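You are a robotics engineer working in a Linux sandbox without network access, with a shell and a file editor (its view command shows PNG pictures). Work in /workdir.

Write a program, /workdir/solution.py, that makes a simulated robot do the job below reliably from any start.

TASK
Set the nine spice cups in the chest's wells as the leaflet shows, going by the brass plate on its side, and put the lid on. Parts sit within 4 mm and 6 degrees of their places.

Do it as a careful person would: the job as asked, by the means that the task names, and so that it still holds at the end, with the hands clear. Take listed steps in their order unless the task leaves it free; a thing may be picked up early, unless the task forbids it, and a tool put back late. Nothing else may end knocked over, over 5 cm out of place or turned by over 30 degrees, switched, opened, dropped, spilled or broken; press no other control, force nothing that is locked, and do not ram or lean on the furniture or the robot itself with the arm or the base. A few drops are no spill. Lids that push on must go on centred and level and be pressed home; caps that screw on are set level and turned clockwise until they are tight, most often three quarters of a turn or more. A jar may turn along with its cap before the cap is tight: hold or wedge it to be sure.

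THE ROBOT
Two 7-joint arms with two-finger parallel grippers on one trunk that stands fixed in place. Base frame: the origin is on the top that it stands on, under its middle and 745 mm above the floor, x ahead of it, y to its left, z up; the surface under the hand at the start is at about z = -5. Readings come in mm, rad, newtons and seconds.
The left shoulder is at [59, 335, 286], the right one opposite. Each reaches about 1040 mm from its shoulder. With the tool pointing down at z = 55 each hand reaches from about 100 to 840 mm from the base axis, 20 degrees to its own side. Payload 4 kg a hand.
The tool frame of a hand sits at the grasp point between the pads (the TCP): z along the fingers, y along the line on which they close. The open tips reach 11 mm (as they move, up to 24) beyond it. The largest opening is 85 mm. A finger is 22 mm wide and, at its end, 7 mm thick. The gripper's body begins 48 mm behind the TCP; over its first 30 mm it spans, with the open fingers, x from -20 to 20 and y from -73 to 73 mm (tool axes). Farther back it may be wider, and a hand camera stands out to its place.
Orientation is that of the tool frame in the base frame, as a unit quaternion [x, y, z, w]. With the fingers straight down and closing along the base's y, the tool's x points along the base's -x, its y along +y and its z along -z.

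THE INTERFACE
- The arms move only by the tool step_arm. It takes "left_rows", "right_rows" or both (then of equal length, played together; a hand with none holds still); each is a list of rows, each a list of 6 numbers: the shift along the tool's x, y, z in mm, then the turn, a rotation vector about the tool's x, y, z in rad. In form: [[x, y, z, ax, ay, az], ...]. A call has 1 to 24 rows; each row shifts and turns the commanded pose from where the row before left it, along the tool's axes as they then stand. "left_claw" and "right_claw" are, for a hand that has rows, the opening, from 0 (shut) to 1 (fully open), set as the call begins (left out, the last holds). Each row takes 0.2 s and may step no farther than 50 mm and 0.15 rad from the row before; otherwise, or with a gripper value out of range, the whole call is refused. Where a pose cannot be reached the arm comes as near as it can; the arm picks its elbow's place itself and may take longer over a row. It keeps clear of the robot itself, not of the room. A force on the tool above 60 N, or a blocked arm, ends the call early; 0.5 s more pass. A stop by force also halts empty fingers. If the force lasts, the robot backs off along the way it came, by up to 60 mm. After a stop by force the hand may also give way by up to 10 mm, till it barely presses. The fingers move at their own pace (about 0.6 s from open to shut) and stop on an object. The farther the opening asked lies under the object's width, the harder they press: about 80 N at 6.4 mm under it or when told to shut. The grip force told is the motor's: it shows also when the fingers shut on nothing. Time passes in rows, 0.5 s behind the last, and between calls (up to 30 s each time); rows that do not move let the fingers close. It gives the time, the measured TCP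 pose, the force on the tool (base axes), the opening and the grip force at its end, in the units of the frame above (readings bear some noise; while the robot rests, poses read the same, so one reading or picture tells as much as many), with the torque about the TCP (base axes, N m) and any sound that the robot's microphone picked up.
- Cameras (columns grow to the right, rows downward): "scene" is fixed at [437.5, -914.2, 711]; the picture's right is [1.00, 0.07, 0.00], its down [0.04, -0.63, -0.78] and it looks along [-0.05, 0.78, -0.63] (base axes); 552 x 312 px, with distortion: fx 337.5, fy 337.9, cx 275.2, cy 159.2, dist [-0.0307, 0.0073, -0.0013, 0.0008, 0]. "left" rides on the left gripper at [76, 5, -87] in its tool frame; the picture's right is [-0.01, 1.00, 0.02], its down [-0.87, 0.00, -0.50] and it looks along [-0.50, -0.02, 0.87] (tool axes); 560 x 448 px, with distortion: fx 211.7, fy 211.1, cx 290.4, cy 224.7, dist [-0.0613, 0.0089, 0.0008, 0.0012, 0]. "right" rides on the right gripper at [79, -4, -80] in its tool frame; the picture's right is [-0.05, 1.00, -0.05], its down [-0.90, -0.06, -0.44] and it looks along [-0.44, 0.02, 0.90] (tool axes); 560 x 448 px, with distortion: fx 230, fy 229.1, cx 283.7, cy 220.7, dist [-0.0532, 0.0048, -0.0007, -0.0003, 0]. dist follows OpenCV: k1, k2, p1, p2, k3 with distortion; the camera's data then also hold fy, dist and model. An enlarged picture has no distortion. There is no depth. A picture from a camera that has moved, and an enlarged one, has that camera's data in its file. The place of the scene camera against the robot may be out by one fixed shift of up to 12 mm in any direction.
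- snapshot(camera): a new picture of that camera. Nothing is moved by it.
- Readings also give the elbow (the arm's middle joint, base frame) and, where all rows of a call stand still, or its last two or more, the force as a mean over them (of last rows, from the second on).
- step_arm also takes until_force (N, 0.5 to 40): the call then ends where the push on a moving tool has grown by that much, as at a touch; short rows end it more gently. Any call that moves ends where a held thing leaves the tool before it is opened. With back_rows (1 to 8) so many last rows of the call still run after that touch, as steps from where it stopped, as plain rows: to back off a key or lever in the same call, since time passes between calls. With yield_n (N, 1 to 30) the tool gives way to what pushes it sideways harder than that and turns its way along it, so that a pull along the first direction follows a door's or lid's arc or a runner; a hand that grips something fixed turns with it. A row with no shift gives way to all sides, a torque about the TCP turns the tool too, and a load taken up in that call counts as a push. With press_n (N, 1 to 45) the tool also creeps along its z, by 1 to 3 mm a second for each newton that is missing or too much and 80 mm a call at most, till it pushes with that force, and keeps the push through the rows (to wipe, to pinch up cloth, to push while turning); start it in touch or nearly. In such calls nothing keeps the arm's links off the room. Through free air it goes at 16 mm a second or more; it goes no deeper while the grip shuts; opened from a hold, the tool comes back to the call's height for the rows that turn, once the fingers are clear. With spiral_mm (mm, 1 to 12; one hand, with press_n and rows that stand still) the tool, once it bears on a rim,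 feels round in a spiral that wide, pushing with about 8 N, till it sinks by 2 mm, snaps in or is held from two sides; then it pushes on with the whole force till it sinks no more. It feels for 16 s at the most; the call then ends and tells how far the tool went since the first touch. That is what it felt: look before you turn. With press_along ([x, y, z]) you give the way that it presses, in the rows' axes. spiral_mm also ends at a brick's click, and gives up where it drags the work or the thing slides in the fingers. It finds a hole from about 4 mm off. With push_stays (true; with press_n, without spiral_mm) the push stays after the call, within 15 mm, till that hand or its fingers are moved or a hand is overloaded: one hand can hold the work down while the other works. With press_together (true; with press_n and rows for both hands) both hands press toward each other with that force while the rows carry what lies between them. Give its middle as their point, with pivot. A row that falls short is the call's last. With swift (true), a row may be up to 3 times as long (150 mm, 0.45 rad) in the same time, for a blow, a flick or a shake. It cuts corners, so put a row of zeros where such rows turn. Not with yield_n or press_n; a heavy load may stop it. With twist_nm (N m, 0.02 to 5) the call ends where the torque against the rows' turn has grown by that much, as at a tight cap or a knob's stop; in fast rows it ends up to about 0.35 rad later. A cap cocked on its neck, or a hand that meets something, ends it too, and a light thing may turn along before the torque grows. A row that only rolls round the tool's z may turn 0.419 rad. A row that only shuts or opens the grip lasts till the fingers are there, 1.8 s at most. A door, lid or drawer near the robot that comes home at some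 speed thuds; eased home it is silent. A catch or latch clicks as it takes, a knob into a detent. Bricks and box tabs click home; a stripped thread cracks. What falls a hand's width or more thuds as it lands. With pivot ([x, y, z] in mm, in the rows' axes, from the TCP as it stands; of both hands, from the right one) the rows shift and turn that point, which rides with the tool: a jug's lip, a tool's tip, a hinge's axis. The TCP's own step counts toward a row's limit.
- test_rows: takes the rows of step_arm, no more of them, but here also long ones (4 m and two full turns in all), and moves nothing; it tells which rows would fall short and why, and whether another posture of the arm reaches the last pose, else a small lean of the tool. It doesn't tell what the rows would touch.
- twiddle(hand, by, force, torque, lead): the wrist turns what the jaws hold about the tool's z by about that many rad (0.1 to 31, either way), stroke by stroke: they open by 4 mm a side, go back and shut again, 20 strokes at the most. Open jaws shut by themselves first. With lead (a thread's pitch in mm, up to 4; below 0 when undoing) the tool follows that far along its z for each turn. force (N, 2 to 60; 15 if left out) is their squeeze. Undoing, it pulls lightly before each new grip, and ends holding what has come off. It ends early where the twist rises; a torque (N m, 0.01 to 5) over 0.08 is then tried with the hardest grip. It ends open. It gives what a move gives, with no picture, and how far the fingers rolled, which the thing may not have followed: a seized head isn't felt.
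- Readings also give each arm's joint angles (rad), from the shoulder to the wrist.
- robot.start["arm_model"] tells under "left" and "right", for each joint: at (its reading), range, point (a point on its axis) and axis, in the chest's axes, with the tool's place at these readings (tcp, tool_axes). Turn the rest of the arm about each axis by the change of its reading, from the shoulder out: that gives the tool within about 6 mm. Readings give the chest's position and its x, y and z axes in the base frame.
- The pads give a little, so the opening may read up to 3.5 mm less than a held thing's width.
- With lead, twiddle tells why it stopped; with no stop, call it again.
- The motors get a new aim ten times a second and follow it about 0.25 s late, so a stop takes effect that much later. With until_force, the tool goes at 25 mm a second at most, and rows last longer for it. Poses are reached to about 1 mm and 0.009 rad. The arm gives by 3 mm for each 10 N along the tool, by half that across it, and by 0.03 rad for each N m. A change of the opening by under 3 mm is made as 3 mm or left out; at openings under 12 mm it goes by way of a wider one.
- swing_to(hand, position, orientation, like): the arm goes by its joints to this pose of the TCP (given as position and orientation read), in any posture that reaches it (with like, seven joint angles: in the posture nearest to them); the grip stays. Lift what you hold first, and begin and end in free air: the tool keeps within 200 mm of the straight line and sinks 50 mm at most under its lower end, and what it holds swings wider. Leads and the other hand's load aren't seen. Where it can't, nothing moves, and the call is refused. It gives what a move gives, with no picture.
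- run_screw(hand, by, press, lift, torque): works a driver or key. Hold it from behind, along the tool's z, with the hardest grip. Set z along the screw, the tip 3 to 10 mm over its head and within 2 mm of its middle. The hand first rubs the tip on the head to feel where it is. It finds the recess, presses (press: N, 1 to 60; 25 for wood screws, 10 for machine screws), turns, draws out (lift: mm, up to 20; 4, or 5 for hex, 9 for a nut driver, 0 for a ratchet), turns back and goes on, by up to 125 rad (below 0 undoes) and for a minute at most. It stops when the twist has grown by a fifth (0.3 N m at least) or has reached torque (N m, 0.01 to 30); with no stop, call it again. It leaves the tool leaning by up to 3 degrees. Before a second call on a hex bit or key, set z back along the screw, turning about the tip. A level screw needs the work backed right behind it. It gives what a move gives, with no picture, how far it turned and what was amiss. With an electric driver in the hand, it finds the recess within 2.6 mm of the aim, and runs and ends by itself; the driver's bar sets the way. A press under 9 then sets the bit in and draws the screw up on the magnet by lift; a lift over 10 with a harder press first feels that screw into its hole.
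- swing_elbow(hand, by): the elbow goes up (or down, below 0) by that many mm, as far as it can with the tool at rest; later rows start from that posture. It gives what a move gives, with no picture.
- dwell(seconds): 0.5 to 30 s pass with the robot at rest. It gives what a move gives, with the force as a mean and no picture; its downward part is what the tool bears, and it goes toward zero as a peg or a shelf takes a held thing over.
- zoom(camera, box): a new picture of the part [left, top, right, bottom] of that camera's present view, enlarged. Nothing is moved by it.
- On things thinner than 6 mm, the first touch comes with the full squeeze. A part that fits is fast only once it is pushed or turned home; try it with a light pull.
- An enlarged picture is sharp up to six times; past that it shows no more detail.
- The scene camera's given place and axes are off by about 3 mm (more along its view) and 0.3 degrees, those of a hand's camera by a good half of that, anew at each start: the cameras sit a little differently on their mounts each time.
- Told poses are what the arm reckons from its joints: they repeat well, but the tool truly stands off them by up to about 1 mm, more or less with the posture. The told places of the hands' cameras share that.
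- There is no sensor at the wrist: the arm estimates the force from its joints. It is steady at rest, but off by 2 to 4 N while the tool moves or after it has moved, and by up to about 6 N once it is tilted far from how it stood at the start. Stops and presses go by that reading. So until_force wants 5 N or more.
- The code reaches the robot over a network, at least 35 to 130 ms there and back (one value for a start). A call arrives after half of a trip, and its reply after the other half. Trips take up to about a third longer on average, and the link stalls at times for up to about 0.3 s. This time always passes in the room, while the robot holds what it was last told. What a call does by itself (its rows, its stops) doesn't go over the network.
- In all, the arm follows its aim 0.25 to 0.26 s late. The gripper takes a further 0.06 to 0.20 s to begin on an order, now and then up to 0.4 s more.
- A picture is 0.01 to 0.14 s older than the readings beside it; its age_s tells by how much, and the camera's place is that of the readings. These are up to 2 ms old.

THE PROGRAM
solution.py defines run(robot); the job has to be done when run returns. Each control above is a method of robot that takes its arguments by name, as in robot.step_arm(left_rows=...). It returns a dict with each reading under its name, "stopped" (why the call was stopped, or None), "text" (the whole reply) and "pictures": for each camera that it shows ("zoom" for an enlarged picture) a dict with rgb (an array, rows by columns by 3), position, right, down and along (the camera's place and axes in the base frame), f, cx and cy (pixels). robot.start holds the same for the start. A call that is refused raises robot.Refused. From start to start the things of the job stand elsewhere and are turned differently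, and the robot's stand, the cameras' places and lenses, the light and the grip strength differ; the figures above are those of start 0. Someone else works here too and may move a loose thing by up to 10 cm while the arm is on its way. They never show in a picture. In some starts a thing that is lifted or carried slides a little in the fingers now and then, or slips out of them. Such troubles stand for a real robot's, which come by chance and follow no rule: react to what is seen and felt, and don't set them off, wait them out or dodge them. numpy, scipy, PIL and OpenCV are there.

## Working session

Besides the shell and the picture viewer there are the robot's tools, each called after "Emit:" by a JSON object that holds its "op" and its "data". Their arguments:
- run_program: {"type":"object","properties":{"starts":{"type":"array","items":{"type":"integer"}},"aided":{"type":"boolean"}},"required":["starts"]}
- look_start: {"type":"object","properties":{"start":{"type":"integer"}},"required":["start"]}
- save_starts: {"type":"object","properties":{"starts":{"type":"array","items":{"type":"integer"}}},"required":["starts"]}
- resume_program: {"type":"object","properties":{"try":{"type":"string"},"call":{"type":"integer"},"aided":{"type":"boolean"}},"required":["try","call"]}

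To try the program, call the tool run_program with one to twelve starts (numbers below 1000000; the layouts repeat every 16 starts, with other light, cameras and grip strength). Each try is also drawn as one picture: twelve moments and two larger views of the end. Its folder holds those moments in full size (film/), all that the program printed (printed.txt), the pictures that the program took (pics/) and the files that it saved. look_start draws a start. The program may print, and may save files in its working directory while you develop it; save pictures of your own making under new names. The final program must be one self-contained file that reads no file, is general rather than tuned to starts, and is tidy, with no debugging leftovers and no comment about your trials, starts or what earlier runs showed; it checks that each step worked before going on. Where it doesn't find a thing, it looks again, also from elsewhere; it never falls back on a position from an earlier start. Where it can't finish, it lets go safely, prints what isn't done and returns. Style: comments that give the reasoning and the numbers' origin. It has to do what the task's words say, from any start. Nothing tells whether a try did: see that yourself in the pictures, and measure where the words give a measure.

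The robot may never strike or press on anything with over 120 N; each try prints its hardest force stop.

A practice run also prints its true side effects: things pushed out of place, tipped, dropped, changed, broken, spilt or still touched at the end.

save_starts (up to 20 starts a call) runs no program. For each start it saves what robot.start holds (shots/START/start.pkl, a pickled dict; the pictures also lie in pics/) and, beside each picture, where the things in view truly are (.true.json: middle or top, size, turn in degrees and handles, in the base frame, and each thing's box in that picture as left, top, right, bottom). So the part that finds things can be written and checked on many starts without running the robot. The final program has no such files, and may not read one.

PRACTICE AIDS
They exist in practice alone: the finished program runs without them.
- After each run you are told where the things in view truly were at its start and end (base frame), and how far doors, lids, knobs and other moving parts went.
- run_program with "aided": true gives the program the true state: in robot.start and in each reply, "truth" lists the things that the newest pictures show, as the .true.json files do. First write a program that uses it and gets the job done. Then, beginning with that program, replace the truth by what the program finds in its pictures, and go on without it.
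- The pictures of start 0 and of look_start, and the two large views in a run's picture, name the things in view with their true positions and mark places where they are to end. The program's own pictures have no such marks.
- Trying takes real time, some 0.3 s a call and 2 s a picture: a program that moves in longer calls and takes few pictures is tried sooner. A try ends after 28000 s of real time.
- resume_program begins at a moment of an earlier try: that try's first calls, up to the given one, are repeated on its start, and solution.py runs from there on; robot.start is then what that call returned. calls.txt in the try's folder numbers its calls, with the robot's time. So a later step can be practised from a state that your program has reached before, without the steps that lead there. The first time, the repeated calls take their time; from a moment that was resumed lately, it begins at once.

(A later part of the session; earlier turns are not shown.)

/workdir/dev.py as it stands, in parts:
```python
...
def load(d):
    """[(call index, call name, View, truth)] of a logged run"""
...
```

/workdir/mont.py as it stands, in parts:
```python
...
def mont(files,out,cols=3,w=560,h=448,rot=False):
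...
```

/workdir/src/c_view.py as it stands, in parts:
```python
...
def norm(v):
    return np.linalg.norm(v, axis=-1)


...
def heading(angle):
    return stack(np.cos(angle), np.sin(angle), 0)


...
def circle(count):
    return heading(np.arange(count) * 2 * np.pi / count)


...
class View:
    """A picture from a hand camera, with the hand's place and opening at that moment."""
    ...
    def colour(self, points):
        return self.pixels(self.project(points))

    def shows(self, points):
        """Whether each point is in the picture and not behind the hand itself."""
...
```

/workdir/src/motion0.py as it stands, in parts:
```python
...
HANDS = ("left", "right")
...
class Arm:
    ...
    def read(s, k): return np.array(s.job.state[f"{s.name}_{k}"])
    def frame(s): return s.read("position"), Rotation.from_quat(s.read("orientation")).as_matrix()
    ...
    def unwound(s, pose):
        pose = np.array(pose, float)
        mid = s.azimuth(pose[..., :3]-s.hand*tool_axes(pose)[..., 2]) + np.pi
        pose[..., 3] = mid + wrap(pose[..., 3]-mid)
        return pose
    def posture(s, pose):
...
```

```bash
cd /workdir && cat src/motion0.py src/aided0.py
```

```text
import numpy as np, pickle, cv2
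from scipy.spatial.transform import Rotation

HANDS = ("left", "right")
OTHER = {"left": "right", "right": "left"}

def wrap(a, period=2*np.pi):
    return (a + period/2) % period - period/2

def tool_axes(pose):
    pose = np.asarray(pose, float)
    cy, sy, ct, st = np.cos(pose[..., 3]), np.sin(pose[..., 3]), np.cos(pose[..., 4]), np.sin(pose[..., 4])
    x = np.stack([-cy*ct, -sy*ct, -st], -1)
    y = np.stack([-sy, cy, 0*cy], -1)
    z = np.stack([cy*st, sy*st, -ct], -1)
    return np.stack([x, y, z], -1)

BALLS = np.array([[0,42,-10,16],[0,-42,-10,16],[0,0,20,27],[0,50,-62,23],[0,-50,-62,23],[0,0,-100,42],[85,0,-98,32],[50,30,-160,32],[50,-30,-160,32],[0,0,-170,50],[0,0,-240,52],[0,0,-310,60.]])

class Arm:
    def __init__(s, job, name):
        s.job, s.name = job, name
        m = job.robot.start["arm_model"][name]
        pts = np.array(m["point"]) + job.robot.start["chest position"]
        s.shoulder = np.r_[pts[0,:2], pts[1,2]]
        s.upper = np.linalg.norm(pts[3]-pts[1]); s.fore = np.linalg.norm(pts[5]-pts[3])
        s.hand = np.linalg.norm(np.array(m["tcp"])+job.robot.start["chest position"]-pts[5])
        s.aim = np.r_[s.read("position"), 0, 0]; s.cmd=s.frame()
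    def read(s, k): return np.array(s.job.state[f"{s.name}_{k}"])
    def frame(s): return s.read("position"), Rotation.from_quat(s.read("orientation")).as_matrix()
    def azimuth(s, p):
        d = np.asarray(p)[..., :2]-s.shoulder[:2]
        return np.arctan2(d[...,1], d[...,0])
    def unwound(s, pose):
        pose = np.array(pose, float)
        mid = s.azimuth(pose[..., :3]-s.hand*tool_axes(pose)[..., 2]) + np.pi
        pose[..., 3] = mid + wrap(pose[..., 3]-mid)
        return pose
    def posture(s, pose):
        A = tool_axes(pose)
        wrist = pose[..., :3]-s.hand*A[..., 2]
        v = wrist-s.shoulder; d = np.linalg.norm(v, axis=-1)
        bend = np.arccos(np.clip((d*d-s.upper**2-s.fore**2)/(2*s.upper*s.fore), -1, 1))
        az = np.arctan2(v[...,1], v[...,0])
        up = np.arcsin(v[...,2]/d)+np.arccos(np.clip((d*d+s.upper**2-s.fore**2)/(2*s.upper*d), -1, 1))
        elbow = s.shoulder+s.upper*np.stack([np.cos(up)*np.cos(az), np.cos(up)*np.sin(az), np.sin(up)], -1)
        f = wrist-elbow; f /= np.linalg.norm(f, axis=-1, keepdims=True)
        flex = np.arccos(np.clip((f*A[...,2]).sum(-1), -1, 1))
        roll = pose[...,3]-az-np.pi
        return bend, flex, roll, elbow
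    def slack(s, pose):
        bend, flex, roll, _ = s.posture(pose)
        return np.min([2.49-bend, (bend-0.3)/2, 2.0-flex, (2.9-abs(roll))/3], axis=0)
    def rows(s, poses):
        p, R = s.cmd; out=[]
        for q, A in zip(poses, tool_axes(poses)):
            out.append(np.r_[R.T@(q[:3]-p), Rotation.from_matrix(R.T@A).as_rotvec()].tolist()); p, R = q[:3], A
        s.cmd=p,R
        return out
    def step(s, rows, claw=None, **kw):
        if claw is not None: kw[s.name+"_claw"] = float(np.clip(claw/85,0,1))
        r = s.job.state = s.job.robot.step_arm(**{s.name+"_rows": rows}, **kw)
        return r
    def swing(s,g):
        sg=1 if s.name=='left' else -1
        bend,flex,roll,elbow=s.posture(g); e=elbow-s.shoulder; az=g[3]-roll-np.pi
        like=[-sg*az,np.arctan2(e[0]*np.cos(az)+e[1]*np.sin(az),e[2]),0,bend,0,flex,-sg*roll]
        s.job.state=s.job.robot.swing_to(hand=s.name,position=g[:3].tolist(),orientation=Rotation.from_matrix(tool_axes(g)).as_quat().tolist(),like=[float(v) for v in like]); s.aim=g; s.cmd=g[:3],tool_axes(g)
    def go(s, *stops, pace=40, **kw):
        poses=[]; a=s.aim.copy()
        for b in stops:
            n=int(max(np.linalg.norm(b[:3]-a[:3])/pace, np.linalg.norm(b[3:]-a[3:])/0.125))+1
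            poses+=list(np.linspace(a,b,n+1)[1:]); a=b
        for i in range(0,len(poses),24):
            r=s.step(s.rows(np.array(poses[i:i+24])), **kw)
            if r['stopped'] or 'out of reach' in r['text']:
                p,R=s.cmd=s.frame(); note('stopped:',r['stopped'],[k for k in r if not k.startswith(('left_','right_'))])
                s.aim=s.unwound(np.r_[p,np.arctan2(-R[0,1],R[1,1]),-np.arcsin(R[2,0])])
                if 'left the tool' in r['text']: raise Lost
                return r
        s.aim=np.array(stops[-1])
        return r
class Lost(Exception): pass

ORDER='white red orange black yellow green pink brown purple'.split()
class Job:
    def __init__(s, robot):
        s.robot=robot; s.state=robot.start; s.arms={h:Arm(s,h) for h in HANDS}
    def T(s,k):
        return [t for n,t in s.robot._T.items() if n.startswith(k)][0]
    def room(s, arm, pose):
        C = pose[...,None,:3]+np.einsum('...ij,kj->...ki', tool_axes(pose), BALLS[:,:3])
        L=s.T('leaflet'); c=np.array(L['centre']); a=np.radians(L['yaw']+90); w,dp,H=L['size']
        d=np.array([np.cos(a),np.sin(a),0]); e=np.array([d[1],-d[0],0]); up=d*dp+[0,0,H]; ln=np.linalg.norm(up); up/=ln; n=np.cross(e,up)
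        X=C-c
        ds=[np.sqrt(np.maximum(abs(X@e)-w/2,0)**2+np.maximum(abs(X@up)-ln/2,0)**2+np.maximum(X@n,0)**2)]
        for (x,y,r,h) in ((0,0,55,150),(-30,0,25,900),(60,330,55,350),(60,-330,55,350)):
            ds.append(np.hypot(np.maximum(np.hypot(C[...,0]-x,C[...,1]-y)-r,0),np.maximum(C[...,2]-h,0)))
        return (np.min(ds,0)-BALLS[:,3]).min(-1)
    def route(s, arm, a, b):
        t=np.linspace(0,1,12)[:,None]
        need=min(25,s.room(arm,a)-1,s.room(arm,b)-1); sl=min(0.02,arm.slack(a)-.01,arm.slack(b)-.01)
        P=np.linspace(a,b,24)
        if s.room(arm,P).min()>need and arm.slack(P).min()>sl: return [b]
        g=np.arange(-300,301,40.); off=np.stack(np.meshgrid(g,g),-1).reshape(-1,2)
        xy=(a[:2]+b[:2])/2+off; la=np.linalg.norm(xy-a[:2],axis=1); lb=np.linalg.norm(xy-b[:2],axis=1)
        via=a+(b-a)*(la/(la+lb+1e-6))[:,None]; via[:,:2]=xy; via[:,2]=max(a[2],b[2])
        P=np.concatenate([a+(via[:,None]-a)*t, via[:,None]+(b-via[:,None])*t],1)
        ok=(s.room(arm,P).min(1)>need)&(arm.slack(P).min(1)>sl)
        if not ok.any(): return None
        return [via[np.argmin(np.where(ok,la+lb,1e9))],b]
    def travel(s,arm,b,**kw):
        r=s.route(arm,arm.aim,b)
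        if r is None: note('NO ROUTE'); r=[b]
        arm.go(*r,**kw)
    def park(s,arm,pts):
        sg=1 if arm.name=='left' else -1
        for az in np.radians(np.arange(-20,91,10))*sg:
            p=arm.shoulder[:2]+380*np.array([np.cos(az),np.sin(az)])
            if min(np.linalg.norm(p-q[:2]) for q in pts)>350 and all(sg*(az-arm.azimuth(q))>0 for q in pts): break
        g=np.r_[p,330,az+np.pi+np.clip(arm.posture(arm.aim)[2],-2,2),0]
        if np.linalg.norm(g[:3]-arm.aim[:3])>30: s.travel(arm,g)

def grip_pose(c, ztip, yaw, tilt):
    P=np.stack(np.broadcast_arrays(c[0],c[1],ztip,yaw,tilt),-1).astype(float); A=tool_axes(P)
    P[...,2]+=11*abs(np.sin(P[...,4]))+7
    P[...,:3]-=A[...,2]*(21-7)
    return P
def finger_room(P,c,others,r,extra):
    out=np.full(P.shape[:-1],30.)
    for o in others:
        d=np.array(o[:2])-c[:2]; u=abs(d[0]*np.cos(P[...,3])+d[1]*np.sin(P[...,3])); v=abs(-d[0]*np.sin(P[...,3])+d[1]*np.cos(P[...,3]))
        out=np.minimum(out,np.hypot(np.maximum(u-11-8*abs(P[...,4]),0),np.maximum(v-r-extra-8,0))-r)
    return out

def run(robot):
    J=Job(robot)
    for h,arm in J.arms.items():
        arm.go(np.r_[arm.aim[:2],420,0,0])
    for h in sorted(HANDS,key=lambda h: abs(J.arms[h].aim[1])):
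        arm=J.arms[h]; sg=1 if h=='left' else -1
        j7=arm.read('joint angles')[6]; roll=-sg*np.sign(j7)*2.2
        g=np.r_[380,sg*280,430,0,0.]; g[3]=arm.azimuth(g)+np.pi+roll
        arm.swing(g)
    for h in HANDS: robot.snapshot(camera=h)
    yaws,tilts=np.meshgrid(np.radians(np.arange(0,360,7.5)),np.radians([0,-10,10,-20,20,-28,-36]))
    def zoom(arm,box): robot.zoom(camera=arm.name,box=box)
    def settle(arm,g):
        for i in range(1):
            e=arm.read('position')-g[:3]; note('err',np.round(e,1),np.round(Rotation.from_matrix(tool_axes(g).T@arm.frame()[1]).as_rotvec(),3))
    for k,name in enumerate(ORDER):
      for attempt in range(3):
        Ch=J.T('wooden'); sc=Ch['size'][0]/216; z0=Ch['foot_top_z'][0]; cy=np.radians(Ch['yaw']); r=25*sc
        def well():
            Ch=J.T('wooden'); cy=np.radians(Ch['yaw']); u,v=(k%3-1)*64*sc,(1-k//3)*64*sc+0.5
            return np.array(Ch['centre'][:2])+[u*np.cos(cy)-v*np.sin(cy),u*np.sin(cy)+v*np.cos(cy)]
        w=well(); c=np.array(J.T(name)['centre']); others=[J.T(n)['centre'] for n in ORDER if n!=name]
        if J.T(name)['tilt']>20: break
        best=[]
        for arm in J.arms.values():
            P=arm.unwound(grip_pose(c,z0+27*sc,yaws,tilts)); Q=arm.unwound(grip_pose(w,z0+27*sc+6*sc,yaws+cy,tilts))
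            def cost(P,c,extra):
                fr=finger_room(P,c,others,r,extra); sl=np.minimum(arm.slack(P),arm.slack(P+[0,0,75,0,0])); rm=J.room(arm,P)
                return np.where((fr>2)&(sl>0)&(rm>3),20/np.maximum(fr,1)+10*np.maximum(0.25-sl,0)+40/np.maximum(rm,1)+4*abs(P[...,4]),1e6)
            tot=cost(P,c,8)[:,:,None]+cost(Q,w,4)[:,None,:]+0.3*abs(P[:,:,None,3]-Q[:,None,:,3])+0.3*abs(P[:,:,None,3]-arm.aim[3])
            i,a,b=np.unravel_index(tot.argmin(),tot.shape); best.append((tot.min(),arm,P[i,a],Q[i,b]))
        cst,arm,P,Q=min(best,key=lambda b:b[0]); note(name,[round(b[0],1) for b in best],arm.name,np.round(P,2),np.round(Q,2))
        if cst>1e5: break
        J.park(J.arms[OTHER[arm.name]],[P,Q])
        up=np.array([0,0,1.,0,0])
        J.travel(arm,P+75*up,claw=2*r+16)
        if abs(arm.read('joint angles')[2])>0.9: arm.swing(arm.aim)
        robot.snapshot(camera=arm.name); zoom(arm,[200,140,370,276])
        if np.linalg.norm(np.array(J.T(name)['centre'])-c)>3: continue
        arm.go(P,pace=20)
        if np.linalg.norm(np.array(J.T(name)['centre'])-c)>3: arm.go(P+75*up); continue
        arm.step([[0]*6],claw=2*r-4)
        try:
            arm.go(P+70*up,pace=25)
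            J.travel(arm,Q+64*up,pace=30)
            Q[:2]+=well()-w
            arm.go(Q+32*up,pace=15); settle(arm,Q+32*up)
            robot.snapshot(camera=arm.name); zoom(arm,[180,160,390,328])
            if arm.read('finger_force')<3: arm.go(Q+70*up); continue
            arm.go(Q-2*up,pace=5,until_force=7)
        except Lost:
            g=arm.aim.copy(); g[2]=max(g[2],130); arm.go(g); robot.dwell(seconds=1); robot.snapshot(camera=arm.name); note('LOST',name,J.T(name)); continue
        arm.step([[0]*6],claw=2*r+8)
        arm.go(Q+70*up,pace=25)
        note('off',np.round(np.array(J.T(name)['centre'][:2])-well(),1),J.T(name)['foot_top_z'])
        break
    for attempt in range(3):
      try:
        arm=J.arms['right']; L=J.T('spice chest lid'); Ch=J.T('wooden'); c=np.array(L['centre']); w=np.array(Ch['centre'])
        best=[]
        for q in range(4):
            P=arm.unwound(grip_pose(c,z0+42*sc,yaws,tilts)); Q=arm.unwound(grip_pose(w,z0+42*sc+22*sc,yaws+np.radians(Ch['yaw']-L['yaw']+90*q),tilts))
            def cost(P):
                sl=np.minimum(arm.slack(P),arm.slack(P+[0,0,75,0,0])); rm=J.room(arm,P)
                return np.where((sl>0)&(rm>3),10*np.maximum(0.25-sl,0)+40/np.maximum(rm,1)+4*abs(P[...,4]),1e6)
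            tot=cost(P)+cost(Q)+0.3*abs(P[...,3]-Q[...,3]); i=np.unravel_index(tot.argmin(),tot.shape); best.append((tot.min(),P[i],Q[i]))
        cst,P,Q=min(best,key=lambda b:b[0]); note('lid',cst,P,Q)
        J.park(J.arms['left'],[P,Q])
        J.travel(arm,P+120*up,claw=60); robot.snapshot(camera='right')
        if np.linalg.norm(np.array(J.T('spice chest lid')['centre'])-c)>3: continue
        arm.go(P,pace=20); arm.step([[0]*6],claw=0); robot.snapshot(camera='right')
        arm.go(P+75*up,pace=15); robot.snapshot(camera='right')
        J.travel(arm,Q+53*up,pace=20); arm.go(Q+15*up,pace=10); settle(arm,Q+15*up); robot.snapshot(camera='right')
        arm.go(Q-3*up,pace=4,until_force=10); arm.step([[0]*6],claw=60); arm.go(Q+150*up); robot.snapshot(camera='right')
        break
      except Lost:
        g=arm.aim.copy(); g[2]=200; arm.go(g); robot.dwell(seconds=1); robot.snapshot(camera=arm.name); note('LOST lid',J.T('spice chest lid'))
```

```bash
cd /workdir && cat src/logger.py dev.py events.py mont.py tmp/dims.py
```

```text
class _Spy:
    def __init__(s, robot):
        import copy
        s._r = robot; s.start = robot.start; s.Refused = robot.Refused; s._n = 0; s._f = open('log.txt', 'w'); s._log = [('start', {}, robot.start)]
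        s._T = {t['name']: t for t in robot.start.get('truth', [])}
    def note(s, *a): print('#', *a, file=s._f, flush=True)
    def __getattr__(s, name):
        fn = getattr(s._r, name)
        def call(**kw):
            s._n += 1
            try: r = fn(**kw)
            except s._r.Refused as e:
                print(s._n, name, 'REFUSED', e, file=s._f, flush=True); s._log.append((name, kw, str(e))); raise
            s._log.append((name, kw, r))
            h = kw.get('hand') or ('left' if 'left_rows' in kw else 'right')
            a = {k: (len(v) if k.endswith('rows') and hasattr(v, '__len__') else v if isinstance(v, str) else np.round(v, 2).tolist()) for k, v in kw.items()}
            msg = f"{s._n} {name} {a}".replace("'", "")
            if 'clock' in r:
                msg += f" t={r['clock']} p={r[h+'_position']} F={r[h+'_wrist_force']} g={r[h+'_finger_gap']}/{r[h+'_finger_force']} q={np.round(r[h+'_joint angles'],1).tolist()}"
            ex = [l for l in r['text'].split('\n') if not l.startswith(('left_', 'right_', 'chest', 'clock', 'taken')) and 'joints allow' not in l and 'of its own' not in l]
            if ex: msg += ' !! ' + ' | '.join(ex)
            for t in r.get('truth', []):
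                o = s._T.get(t['name'])
                if o is None or np.abs(np.subtract(o['centre'], t['centre'])).max() > 1 or abs(o['tilt'] - t['tilt']) > 0:
                    msg += f"\n      > {t['name']} {t['centre']} yaw {t['yaw']} tilt {t['tilt']}"; s._T[t['name']] = t
            print(msg, file=s._f, flush=True)
            return r
        return call

_run = run
def run(robot):
    import pickle, builtins
    spy = _Spy(robot)
    globals()['note'] = spy.note
    try: _run(spy)
    finally: pickle.dump(spy._log, open('log.pkl', 'wb'))
import pickle,glob,os
exec(''.join(open(f).read() for f in sorted(glob.glob('/workdir/src/[a-z]_*.py'))))
import mont
def key(n): return 'lid' if 'lid' in n else 'chest' if 'wooden' in n else n.split()[0]
def load(d):
    """[(call index, call name, View, truth)] of a logged run"""
    log=pickle.load(open(d+'/log.pkl','rb')); out=[]; T={}
    for i,(n,kw,r) in enumerate(log):
        if not isinstance(r,dict): continue
        if 'clock' in r: st=r
        T={**T,**{key(t['name']):t for t in r.get('truth',[])}}
        if n in('snapshot','zoom') and kw['camera']!='scene':
            h=kw['camera']; v=View(list(r['pictures'].values())[0],h,np.array(st[h+'_position']),Rotation.from_quat(st[h+'_orientation']).as_matrix(),st[h+'_finger_gap'],np.zeros(6)); v.force=st[h+'_finger_force']
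            out.append((i,n,v,T))
    return out
def draw(v,pts,col=(0,255,0),im=None,k=2):
    if im is None: im=cv2.resize(v.rgb[:,:,::-1].astype(np.uint8),None,fx=k,fy=k,interpolation=cv2.INTER_CUBIC)
    for p in v.project(pts): cv2.circle(im,tuple(int(round(((c+.5)*k-.5)*4)) for c in p),4,col,-1,cv2.LINE_AA,2)
    return im
"""Summarise what truly happened in aided runs: slips, slides, shoves, final state."""
import pickle,sys,glob,numpy as np
from scipy.spatial.transform import Rotation
ORDER='white red orange black yellow green pink brown purple'.split()
def key(n): return 'lid' if 'lid' in n else 'chest' if 'wooden' in n else n.split()[0]
def verdict(T):
    C=T['chest']; sc=C['size'][0]/216; a=np.radians(C['yaw']); R=np.array([[np.cos(a),-np.sin(a)],[np.sin(a),np.cos(a)]]); bad=[]; z0=C['centre'][2]-14*sc
    for k,n in enumerate(ORDER):
        e=np.array(T[n]['centre'])-np.r_[C['centre'][:2]+R@[(k%3-1)*64*sc,(1-k//3)*64*sc+.5],z0+27*sc]
        if np.abs(e).max()>2.9 or T[n]['tilt']>3: bad.append((n,np.round(e).tolist(),T[n]['tilt']))
    e=np.array(T['lid']['centre'])-np.r_[C['centre'][:2],z0+50.5*sc]
    return bad,'lid',np.round(e,1).tolist(),(T['lid']['yaw']-C['yaw']+45)%90-45,T['lid']['tilt']
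if __name__=='__main__':
  for d in sys.argv[1:]:
    log=pickle.load(open(d+'/log.pkl','rb')); T={key(t['name']):t for t in log[0][2]['truth']}; print('==',d); prev=log[0][2]; rel={}
    for i,(n,kw,r) in enumerate(log):
        if not isinstance(r,dict): print(i,'refused',r[:100]); continue
        st=r if 'clock' in r else prev
        if r['stopped'] and 'as was asked' not in r['stopped']: print(' ',i,'t',st['clock'],'STOP',r['stopped'][:70])
        if n!='test_rows' and 'out of reach' in r['text']: print(' ',i,'REACH')
        for t in r.get('truth',[]):
            k=key(t['name']); c=np.array(t['centre']); held=None
            for h in ('left','right'):
                if st[h+'_finger_force']>3 and st[h+'_finger_gap']>8 and np.linalg.norm(c-st[h+'_position'])<50: held=h
            if held:
                x=Rotation.from_quat(st[held+'_orientation']).inv().apply(c-st[held+'_position'])
                if k in rel and (np.abs(x-rel[k][0]).max()>1.6 or abs(t['tilt']-rel[k][1])>1): print(' ',i,'t',st['clock'],'slide',k,np.round(x-rel[k][0],1),'tilt',t['tilt'],'F',st[held+'_wrist_force'])
                rel[k]=(x,t['tilt'])
            else:
                if np.abs(c-T[k]['centre']).max()>4 or abs(t['tilt']-T[k]['tilt'])>3: print(' ',i,'t',st['clock'],'fell' if k in rel else 'moved',k,T[k]['centre'],'->',t['centre'],'yaw',T[k]['yaw'],t['yaw'],'tilt',t['tilt'])
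                rel.pop(k,None)
            T[k]=t
        prev=st
    print('  end',*verdict(T))
import sys,cv2,numpy as np,os
def mont(files,out,cols=3,w=560,h=448,rot=False):
    ims=[]
    for f in files:
        im=cv2.imread(f) if isinstance(f,str) else f
        if rot: im=im[::-1,::-1]
        s=min(w/im.shape[1],h/im.shape[0]); im=cv2.resize(im,None,fx=s,fy=s,interpolation=cv2.INTER_CUBIC if s>1 else cv2.INTER_AREA)
        c=np.zeros((h,w,3),np.uint8); c[:im.shape[0],:im.shape[1]]=im[:h,:w]
        if isinstance(f,str): cv2.putText(c,'/'.join(f.split('/')[-3::2])[:-4],(3,14),0,0.5,(255,0,0),1)
        ims.append(c)
    while len(ims)%cols: ims.append(np.zeros((h,w,3),np.uint8))
    cv2.imwrite(out,np.vstack([np.hstack(ims[i:i+cols]) for i in range(0,len(ims),cols)]))
if __name__=='__main__':
    import argparse
    p=argparse.ArgumentParser(); p.add_argument('out'); p.add_argument('files',nargs='+'); p.add_argument('-c',type=int,default=3); p.add_argument('-W',type=int,default=560); p.add_argument('-H',type=int,default=448); p.add_argument('-r',action='store_true')
    a=p.parse_args(); mont(a.files,a.out,a.c,a.W,a.H,a.r)
from dev import *
np.set_printoptions(precision=2,suppress=True,linewidth=200)
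for s in (20,27,39):
    T,log=pickle.load(open(f'runs/003_start{s}/log.pkl','rb'))
    C=T['wooden spice chest'];L=T['spice chest lid']; sc=C['size'][0]/216
    V=[View(p,h,*ps,85,np.zeros(6)) for t,h,ps,p in log if t in('chestz','leafz')]
    W=[View(p,h,*ps,85,np.zeros(6)) for t,h,ps,p in log if t in('chest',)]
    def outline(q,view):
        x,y,z,yaw,pitch,rw,zw,half,zl=q[:9]
        R=turn(yaw*UP); o=np.array([x,y,z])
        c=circle(24); w=(grid([-1,0,1],[-1,0,1],[0])*pitch+zw*UP)[:,None]+rw*c; w=w.reshape(-1,3); wo=np.tile(c,(9,1))
        p,out=square(half,zl,25); eye=(view.eye-o)@R/sc; p[((eye-p)*out).sum(1)>0,2]=0
        P=np.r_[w,p]*sc@R.T+o; O=np.r_[wo,out]@R.T
        return P,np.cross(UP,O),O,np.r_[np.full(len(w),HOLE),np.full(len(p),WOOD)]
    def prep(q):
        for v in V+W: v.remount(q[9:])
    q,g=fit_outline(V,outline,[*C['centre'][:2],C['foot_top_z'][0],np.radians(C['yaw']),64,25.7,27,108,22,0,0,0,0,0,0],[5,5,.3,.1,1,1,.3,1,2,3,3,3,.005,.005,.005],(8,4,2,1.2),prepare=prep)
    print(s,C['centre'],C['foot_top_z'],C['size'],q[:12],np.degrees(q[12:]),round(g,2))
    for v in V[1:]+W:
        q2,g=fit_outline([v],outline,q,[3,3,3,.03,.001,1,.001,1,.001]+[1e-5]*6,(2,1.2)); print('   ',(q2-q)[[0,1,2,5,7]],round(g,2))
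    V=[View(p,h,*ps,85,q[9:]) for t,h,ps,p in log if t in('lidz',)]
    def lid(q,view):
        x,y,z,yaw,half,inner,top,kr,kz=q
        R=turn(yaw*UP); o=np.array([x,y,z])
        p,out=square(half,top,25); eye=(view.eye-o)@R/sc; p[((eye-p)*out).sum(1)>0,2]=0
        p2,o2=square(inner,top,25); c=circle(24)
        P=np.r_[p,p2,c*kr+kz*UP]*sc@R.T+o; O=np.r_[out,-o2,c]@R.T
        return P,np.cross(UP,O),O,np.r_[np.full(100,WOOD),np.full(100,ANY),np.where(c@eye<0,ANY,UNSEEN)]
    q2,g=fit_outline(V,lid,[*L['centre'][:2],q[2],np.radians(L['yaw']),108,94,35,13,56],[5,5,.01,.1,1,2,3,1,2],(8,4,2,1.2))
    print('  lid',L['centre'],q2,g)
```

```bash
cd /workdir && time python3 - < tmp/dims.py; nproc; free -g | head -2
```

```text
20 [431.0, -120.0, 6.0] [-9.0, 20.0] [229.0, 230.0, 30.0] [ 430.78 -120.     -9.05    1.66   63.18   25.58   26.94  106.64   21.81   -2.94    1.62    0.06] [ 0.11 -0.16 -0.01] 0.98
    [ 0.09 -0.04  0.15 -0.02 -0.01] 0.97
    [-0.   -0.17 -0.06  0.    0.02] 0.97
    [-0.22  0.08  0.14 -0.02 -0.04] 0.98
    [ 0.1   0.12 -0.04  0.   -0.05] 0.99
    [ 0.02 -0.08  0.1   0.25 -0.01] 0.98
    [-0.38  0.31 -0.35  0.57  0.28] 1.0
    [-0.75 -0.01  0.27  0.35 -0.06] 0.99
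    [-0.39 -0.06  0.18  0.21 -0.21] 1.0
  lid [325.0, -394.0, 22.0] [ 324.41 -394.45   -9.05    0.03  106.8    93.37   36.84   12.73   56.26] 0.993660855784469
27 [339.0, 172.0, 10.0] [-3.0, 22.0] [199.0, 201.0, 26.0] [338.49 172.41  -3.01   1.14  63.88  25.93  26.99 107.88  21.74  -4.28   0.13   0.04] [0.18 0.04 0.02] 0.91
    [ 0.    0.16 -0.3   0.1   0.17] 0.86
    [-0.09 -0.05 -0.28  0.04  0.1 ] 0.9
    [ 0.03  0.01  0.03 -0.01 -0.05] 0.97
    [-0.15 -0.04  0.29 -0.06 -0.11] 0.96
    [ 0.41  0.07  0.02  0.38 -0.02] 1.0
    [-0.12  0.43  0.29  0.25 -0.22] 1.0
    [-0.49  0.29  0.52  0.06 -0.36] 1.0
    [-0.58 -0.29  0.51  0.03 -0.31] 1.0
  lid [246.0, -133.0, 24.0] [ 245.45 -132.75   -3.01    0.88  107.43   94.02   37.95   12.89   57.47] 0.9905660377358491
39 [403.0, -72.0, 5.0] [-9.0, 20.0] [223.0, 225.0, 29.0] [402.94 -72.51  -9.07   2.95  63.12  25.56  26.91 106.49  21.91  -2.87   0.58   0.71] [-0.04 -0.03 -0.23] 0.93
    [-0.03  0.15 -0.05 -0.02  0.  ] 0.94
    [ 0.07 -0.06 -0.12  0.05  0.07] 0.91
    [-0.04 -0.05 -0.12 -0.01  0.  ] 0.93
    [-0.07 -0.04  0.11 -0.01 -0.05] 0.97
    [-0.04  0.14  0.04  0.25  0.03] 0.99
    [-0.2   0.45 -0.24  0.48  0.25] 1.0
    [-0.57  0.38  0.3   0.17 -0.18] 1.0
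    [-0.56 -0.07  0.65  0.14 -0.4 ] 1.0
  lid [349.0, -359.0, 21.0] [ 348.86 -357.99   -9.07    0.17  106.     92.79   38.44   12.79   57.15] 0.957345971563981
2
               total        used        free      shared  buff/cache   available
Mem:               3           0           2           0           0           3
real	0m7.748s
user	0m7.692s
sys	0m0.144s
```

```bash
cd /workdir && ls runs/005_start9/pics | head -30; ls runs/003_start20/pics; python3 mont.py tmp/a.png $(ls runs/003_start20/pics/*.png | sed -n '4,15p') -c 4 -W 480 -H 384
```

```text
000_left.json
000_left.png
000_right.json
000_right.png
000_scene.json
000_scene.png
006_left.json
006_left.png
007_right.json
007_right.png
011_left.json
011_left.png
012_zoom.json
012_zoom.png
019_left.json
019_left.png
020_zoom.json
020_zoom.png
026_left.json
026_left.png
027_zoom.json
027_zoom.png
034_left.json
034_left.png
035_zoom.json
035_zoom.png
043_right.json
043_right.png
044_zoom.json
044_zoom.png
000_left.json
000_left.png
000_right.json
000_right.png
000_scene.json
000_scene.png
006_left.json
006_left.png
007_right.json
007_right.png
009_left.json
009_left.png
011_right.json
011_right.png
021_right.json
021_right.png
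025_right.json
025_right.png
026_zoom.json
026_zoom.png
027_zoom.json
027_zoom.png
031_right.json
031_right.png
032_zoom.json
032_zoom.png
034_right.json
034_right.png
035_zoom.json
035_zoom.png
038_right.json
038_right.png
039_zoom.json
039_zoom.png
041_right.json
041_right.png
042_zoom.json
042_zoom.png
048_right.json
048_right.png
049_zoom.json
049_zoom.png
051_right.json
051_right.png
052_zoom.json
052_zoom.png
055_right.json
055_right.png
056_zoom.json
056_zoom.png
```

View /workdir/tmp/a.png

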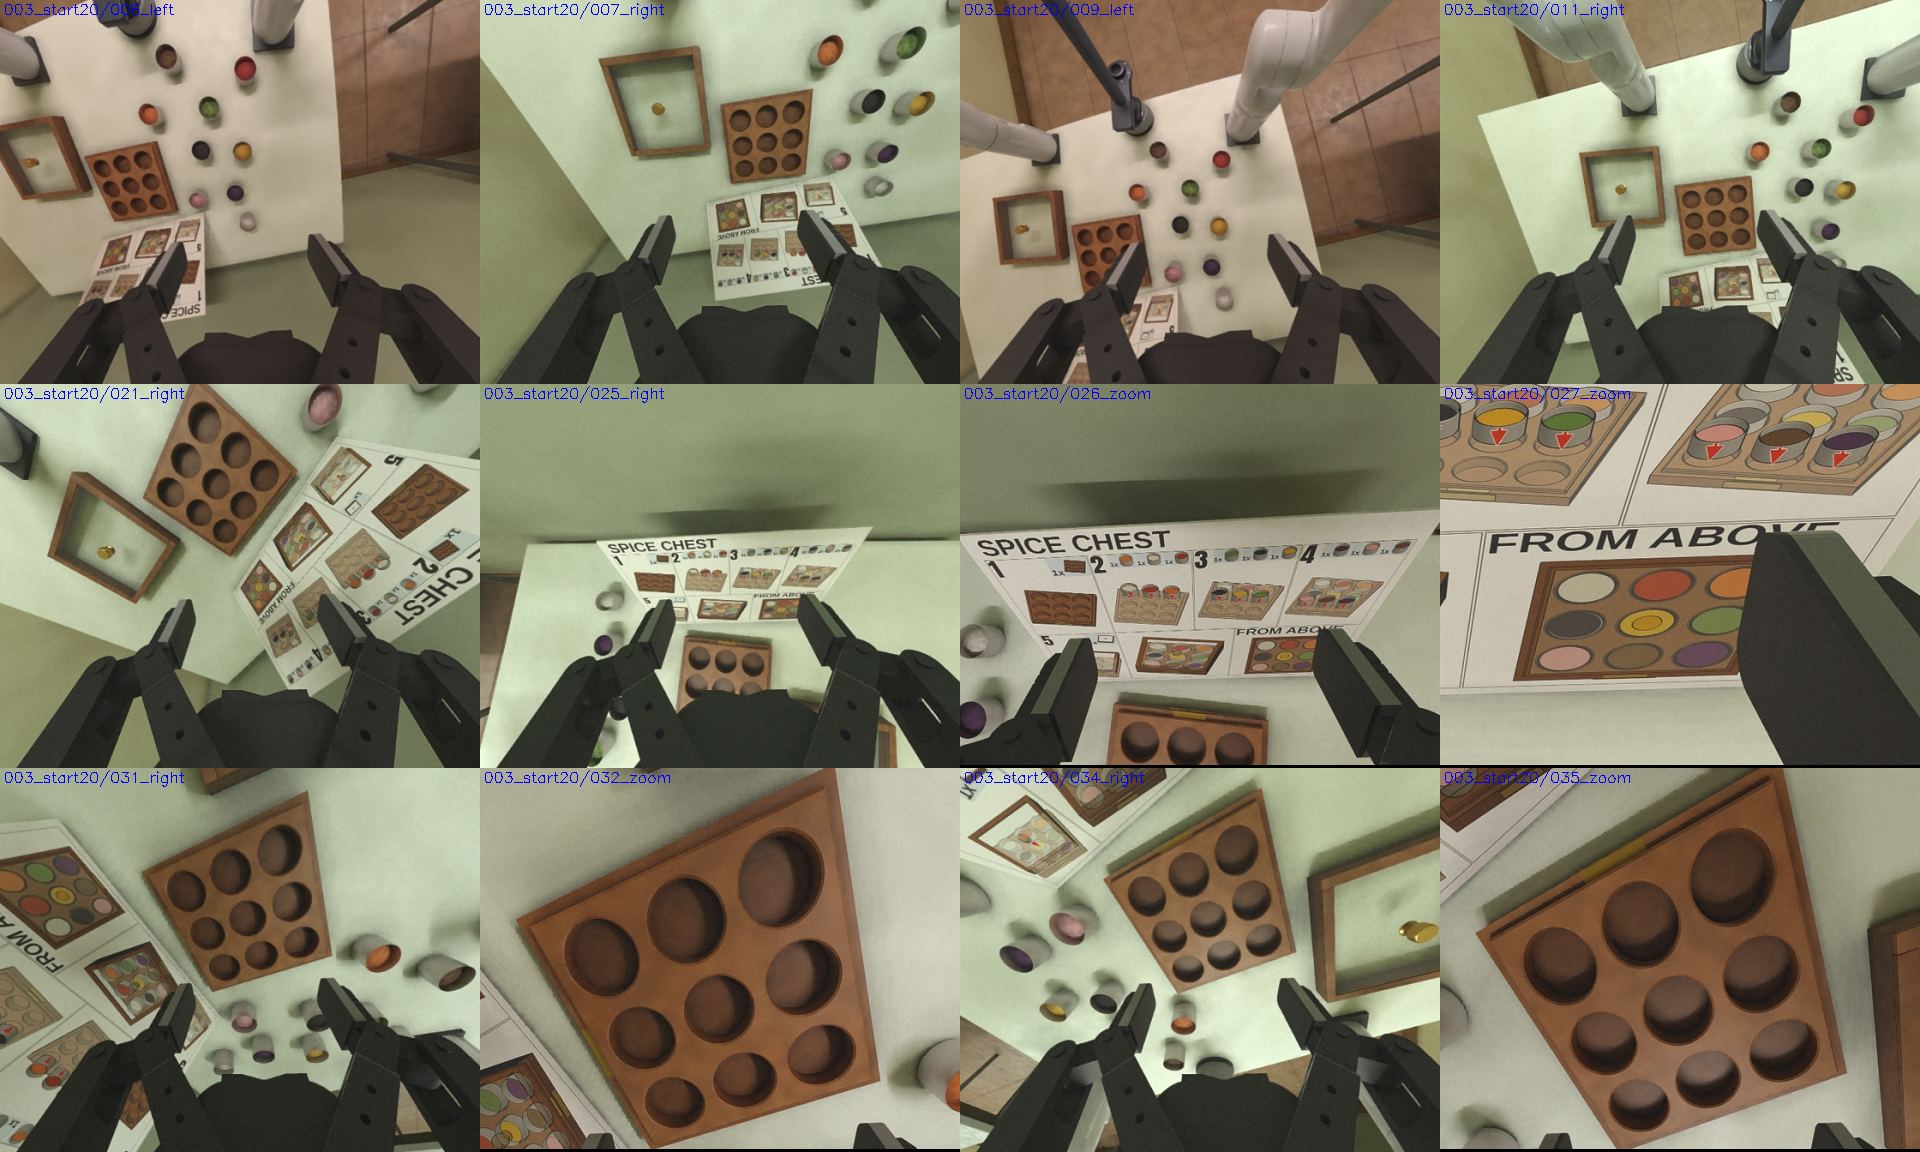

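```bash
cd /workdir && cat > tmp/t.py <<'E'
from dev import *
ims=[]
for s in (20,27,39):
    T,log=pickle.load(open(f'runs/003_start{s}/log.pkl','rb'))
    print([(t,h) for t,h,ps,p in log]); L=[v for k,v in T.items() if 'leaf' in k][0]; print(L)
    for t,h,ps,p in log:
        if t in('leaf','leafz'):
            v=View(p,h,*ps,85,np.zeros(6))
            c=np.array(L['centre'],float); a=np.radians(L['yaw']+90); w,dp,H=L['size']; d=heading(a); e=np.cross(d,UP); up=d*dp+H*UP
            U,V=np.meshgrid(np.linspace(-.55,.55,640),np.linspace(.55,-.55,500))
            P=c+U[...,None]*w*e+V[...,None]*up
            im=v.colour(P)*v.shows(P)[...,None]; ims.append(im[:,:,::-1].astype(np.uint8))
mont.mont(ims,'tmp/a.png',4,480,375)
E
python3 - < tmp/t.py
cat > tmp/t.py <<'E'
import pickle,glob,numpy as np
exec(open('src/motion0.py').read())
class J: pass
for d in sorted(glob.glob('runs/005*')):
    log=pickle.load(open(d+'/log.pkl','rb')); j=J(); j.robot=J(); j.robot.start=j.state=log[0][2]; A={h:Arm(j,h) for h in HANDS}; out=[]
    for i,(n,kw,r) in enumerate(log):
        if i<5 or not isinstance(r,dict) or 'clock' not in r: continue
        j.state=r; h=kw.get('hand') or ('left' if 'left_rows' in kw else 'right'); a=A[h]; p,R=a.frame()
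        pose=a.unwound(np.r_[p,np.arctan2(-R[0,1],R[1,1]),-np.arcsin(R[2,0])]); b,f,roll,e=a.posture(pose); q=a.read('joint angles'); sg=1 if h=='left' else -1
        out.append((np.linalg.norm(e-a.read('elbow')),abs(q[6]+sg*roll),abs(q[2]),abs(q[0]),abs(q[4]),n=='swing_to'))
    out=np.array(out); print(d,np.round(np.percentile(out,50,axis=0),2),np.round(out.max(0),2),out[:,-1].sum())
print(log[0][2]['arm_model']['left']['range'])
E
python3 - < tmp/t.py
```

```text
[('survey', 'left'), ('survey', 'right'), ('survey', 'left'), ('survey', 'right'), ('leaf', 'right'), ('leaf', 'right'), ('leafz', 'right'), ('leafzz', 'right'), ('chest', 'right'), ('chestz', 'right'), ('chest', 'right'), ('chestz', 'right'), ('chest', 'right'), ('chestz', 'right'), ('chest', 'right'), ('chestz', 'right'), ('lid', 'right'), ('lidz', 'right'), ('lid', 'right'), ('lidz', 'right'), ('lid', 'right'), ('lidz', 'right')]
{'name': 'leaflet', 'centre': [684.0, -92.0, 120.0], 'size': [410.0, 188.0, 259.0], 'yaw': -78.0, 'tilt': 0, 'foot_top_z': [-9.0, 250.0]}
[('survey', 'left'), ('survey', 'right'), ('survey', 'left'), ('survey', 'right'), ('leaf', 'right'), ('leaf', 'right'), ('leafz', 'right'), ('leafzz', 'right'), ('chest', 'right'), ('chestz', 'right'), ('chest', 'right'), ('chestz', 'right'), ('chest', 'right'), ('chestz', 'right'), ('chest', 'right'), ('chestz', 'right'), ('lid', 'right'), ('lidz', 'right'), ('lid', 'right'), ('lidz', 'right'), ('lid', 'right'), ('lidz', 'right')]
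{'name': 'leaflet', 'centre': [570.0, 43.0, 139.0], 'size': [451.0, 207.0, 285.0], 'yaw': -105.0, 'tilt': 0, 'foot_top_z': [-3.0, 281.0]}
[('survey', 'left'), ('survey', 'right'), ('survey', 'left'), ('survey', 'right'), ('leaf', 'right'), ('leaf', 'right'), ('leafz', 'right'), ('leafzz', 'right'), ('chest', 'right'), ('chestz', 'right'), ('chest', 'right'), ('chestz', 'right'), ('chest', 'right'), ('chestz', 'right'), ('chest', 'right'), ('chestz', 'right'), ('lid', 'right'), ('lidz', 'right'), ('lid', 'right'), ('lidz', 'right'), ('lid', 'right'), ('lidz', 'right')]
{'name': 'leaflet', 'centre': [645.0, -152.0, 115.0], 'size': [394.0, 181.0, 249.0], 'yaw': -89.0, 'tilt': 0, 'foot_top_z': [-9.0, 240.0]}
runs/005_start0 [49.51  0.23  0.38  0.76  0.3   0.  ] [166.86   0.71   0.97   1.31   0.8    0.  ] 0.0
runs/005_start2 [42.83  0.15  0.34  0.67  0.18  0.  ] [100.48   0.64   0.7    1.5    0.62   0.  ] 0.0
runs/005_start3 [12.42  0.1   0.1   0.5   0.11  0.  ] [88.06  0.57  1.06  1.3   0.58  0.  ] 0.0
runs/005_start5 [22.64  0.11  0.16  0.91  0.14  0.  ] [147.49   0.45   1.77   2.13   0.44   0.  ] 0.0
runs/005_start6 [11.09  0.08  0.09  0.76  0.07  0.  ] [71.7   0.42  0.96  1.53  0.45  0.  ] 0.0
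runs/005_start7 [10.25  0.05  0.07  0.74  0.06  0.  ] [79.29  0.42  0.72  1.29  0.47  0.  ] 0.0
runs/005_start8 [28.    0.13  0.25  1.02  0.17  0.  ] [212.96   1.15   1.28   1.57   1.06   1.  ] 1.0
runs/005_start9 [13.36  0.08  0.11  0.52  0.09  0.  ] [107.01   0.53   1.03   1.32   0.61   0.  ] 0.0
[[-3.05433, 3.05433], [-2.19911, 2.19911], [-3.05433, 3.05433], [0.03491, 2.53073], [-3.05433, 3.05433], [-2.04204, 2.04204], [-3.05433, 3.05433]]
```

View /workdir/tmp/a.png

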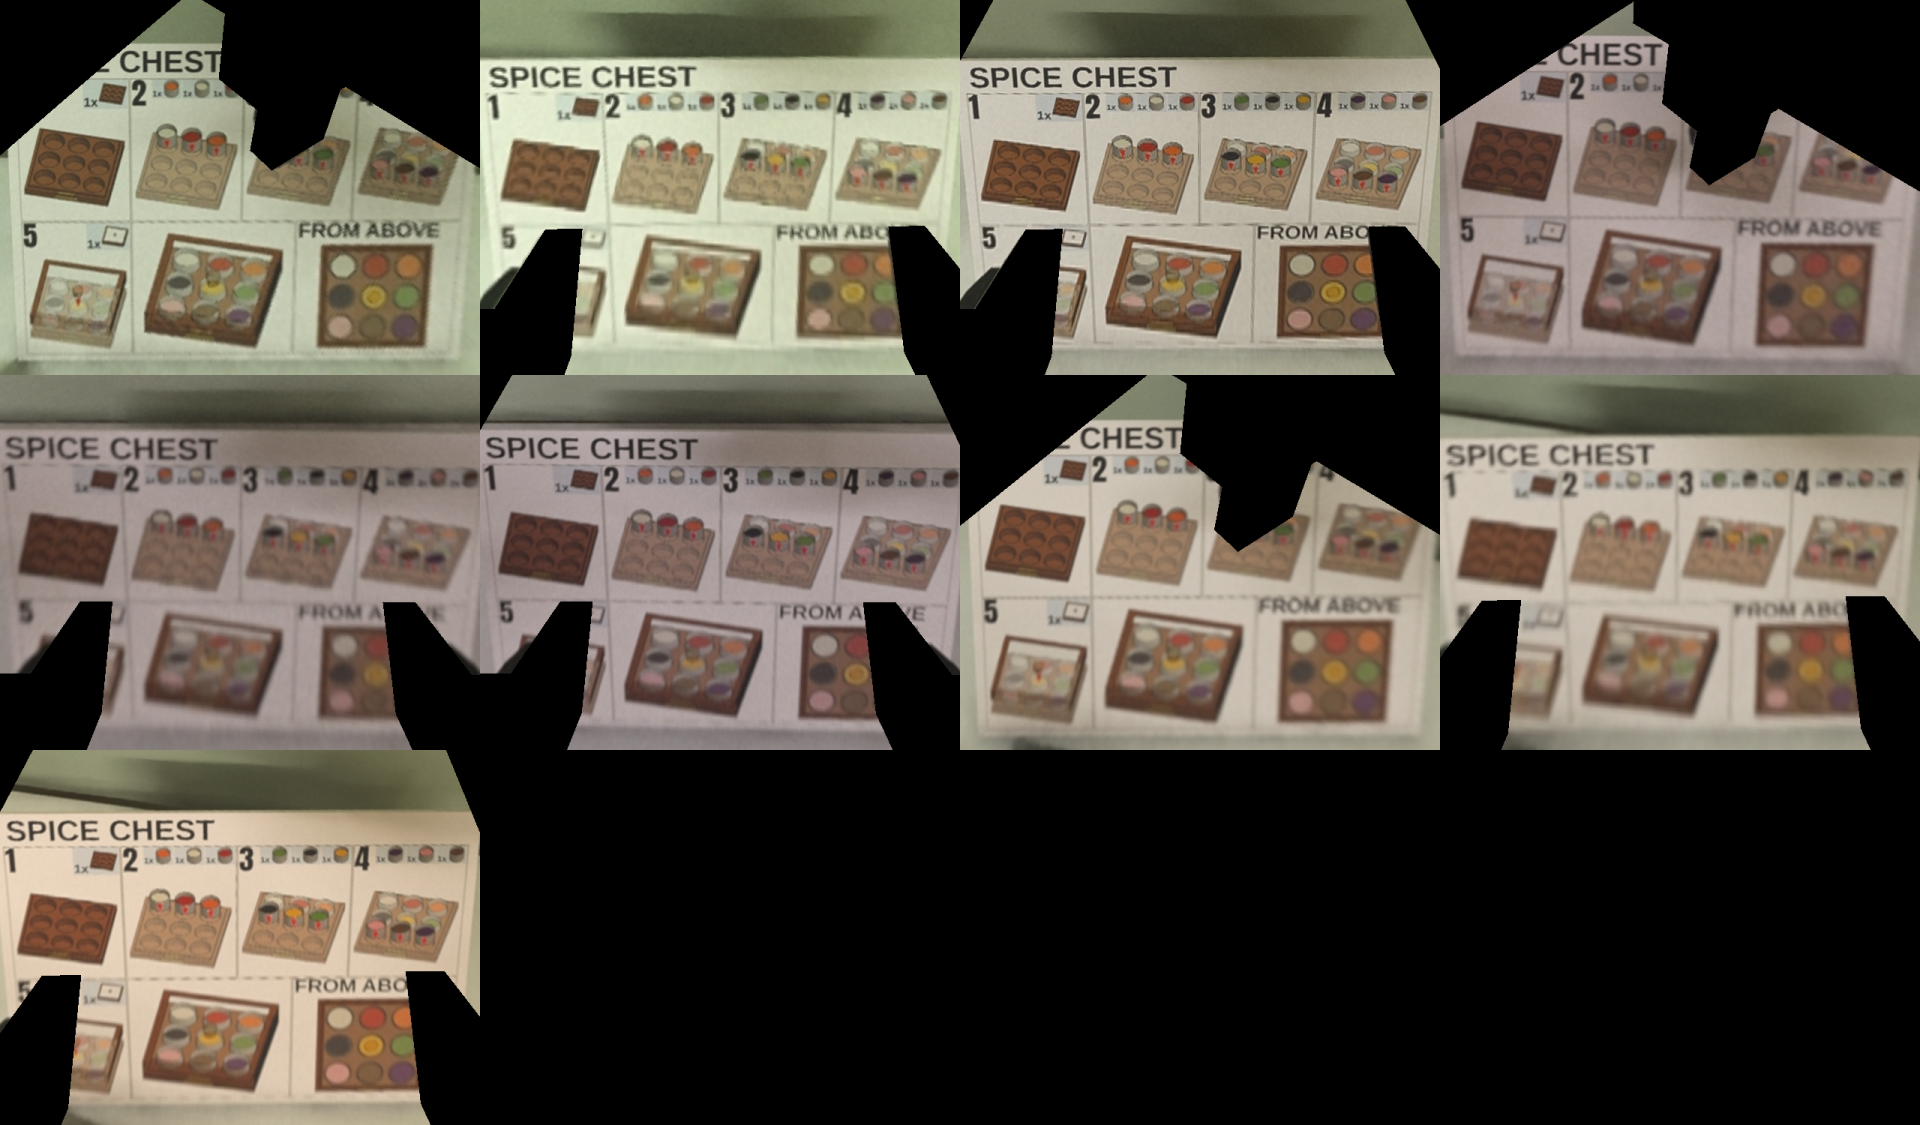

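```bash
cd /workdir && cat > tmp/t.py <<'E'
from dev import *
ims=[]
for s in (20,27,39):
    T,log=pickle.load(open(f'runs/003_start{s}/log.pkl','rb'))
    L=[v for k,v in T.items() if 'leaf' in k][0]
    Vs=[View(p,h,*ps,85,np.array([-3.3,.7,0,0,0,0])) for t,h,ps,p in log if t in('leaf','chest') or t=='survey' and h=='right']
    c=np.array(L['centre'],float); w,dp,H=L['size']; z0=L['foot_top_z'][0]
    def pts(q,U,V):
        d=heading(np.radians(L['yaw']+90+q[2])); e=np.cross(d,UP); sl=np.radians(q[1])
        return np.r_[c[:2],z0]+d*q[0]+w*(U[...,None]*e+V[...,None]*(d*np.cos(sl)+UP*np.sin(sl)))
    U,V=np.meshgrid(np.linspace(-.48,.48,120),np.linspace(.68,.03,90))
    def cost(q):
        P=pts(q,U,V); I=[cv2.GaussianBlur(v.colour(P)[...,1],(0,0),1) for v in Vs]; M=[cv2.erode(v.shows(P).astype(np.uint8),np.ones((5,5)))>0 for v in Vs]; t=0;n=0
        for i,j in itertools.combinations(range(len(Vs)),2):
            m=M[i]&M[j]
            if m.sum()>500: t+=m.sum()*np.corrcoef(I[i][m],I[j][m])[0,1]; n+=m.sum()
        return -t/n
    r=minimize(cost,[-dp/2-10,55,0],method='Nelder-Mead',options=dict(initial_simplex=np.array([-dp/2-10,55,0])+np.r_[np.zeros((1,3)),np.diag([10,3,1])],xatol=.1))
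    print(s,r.x,r.fun,w,r.x[0]/w)
    U,V=np.meshgrid(np.linspace(-.55,.55,881),np.linspace(.8,-.05,681))
    for v in (Vs[2],Vs[3]):
        P=pts(r.x,U,V); im=np.ascontiguousarray((v.colour(P)*v.shows(P)[...,None])[:,:,::-1].astype(np.uint8))
        for u in np.arange(-.5,.51,.1):
            for vv in np.arange(0,.81,.1): cv2.circle(im,(int(round((u+.55)*800)),int(round((.8-vv)*800))),2,(255,0,0),-1)
        ims.append(im)
mont.mont(ims[:2]+ims[4:],'tmp/a.png',2,881,681)
E
python3 - < tmp/t.py
```

```text
20 [-91.96306438  60.33023436   0.46123012] -0.9525859516500189 410.0 -0.22430015703357528
27 [-106.70831553   60.31021919   -0.33819399] -0.9689954914559605 451.0 -0.2366038038314166
39 [-93.48984275  59.83925773   0.61564423] -0.9415781948875251 394.0 -0.23728386485634181
```

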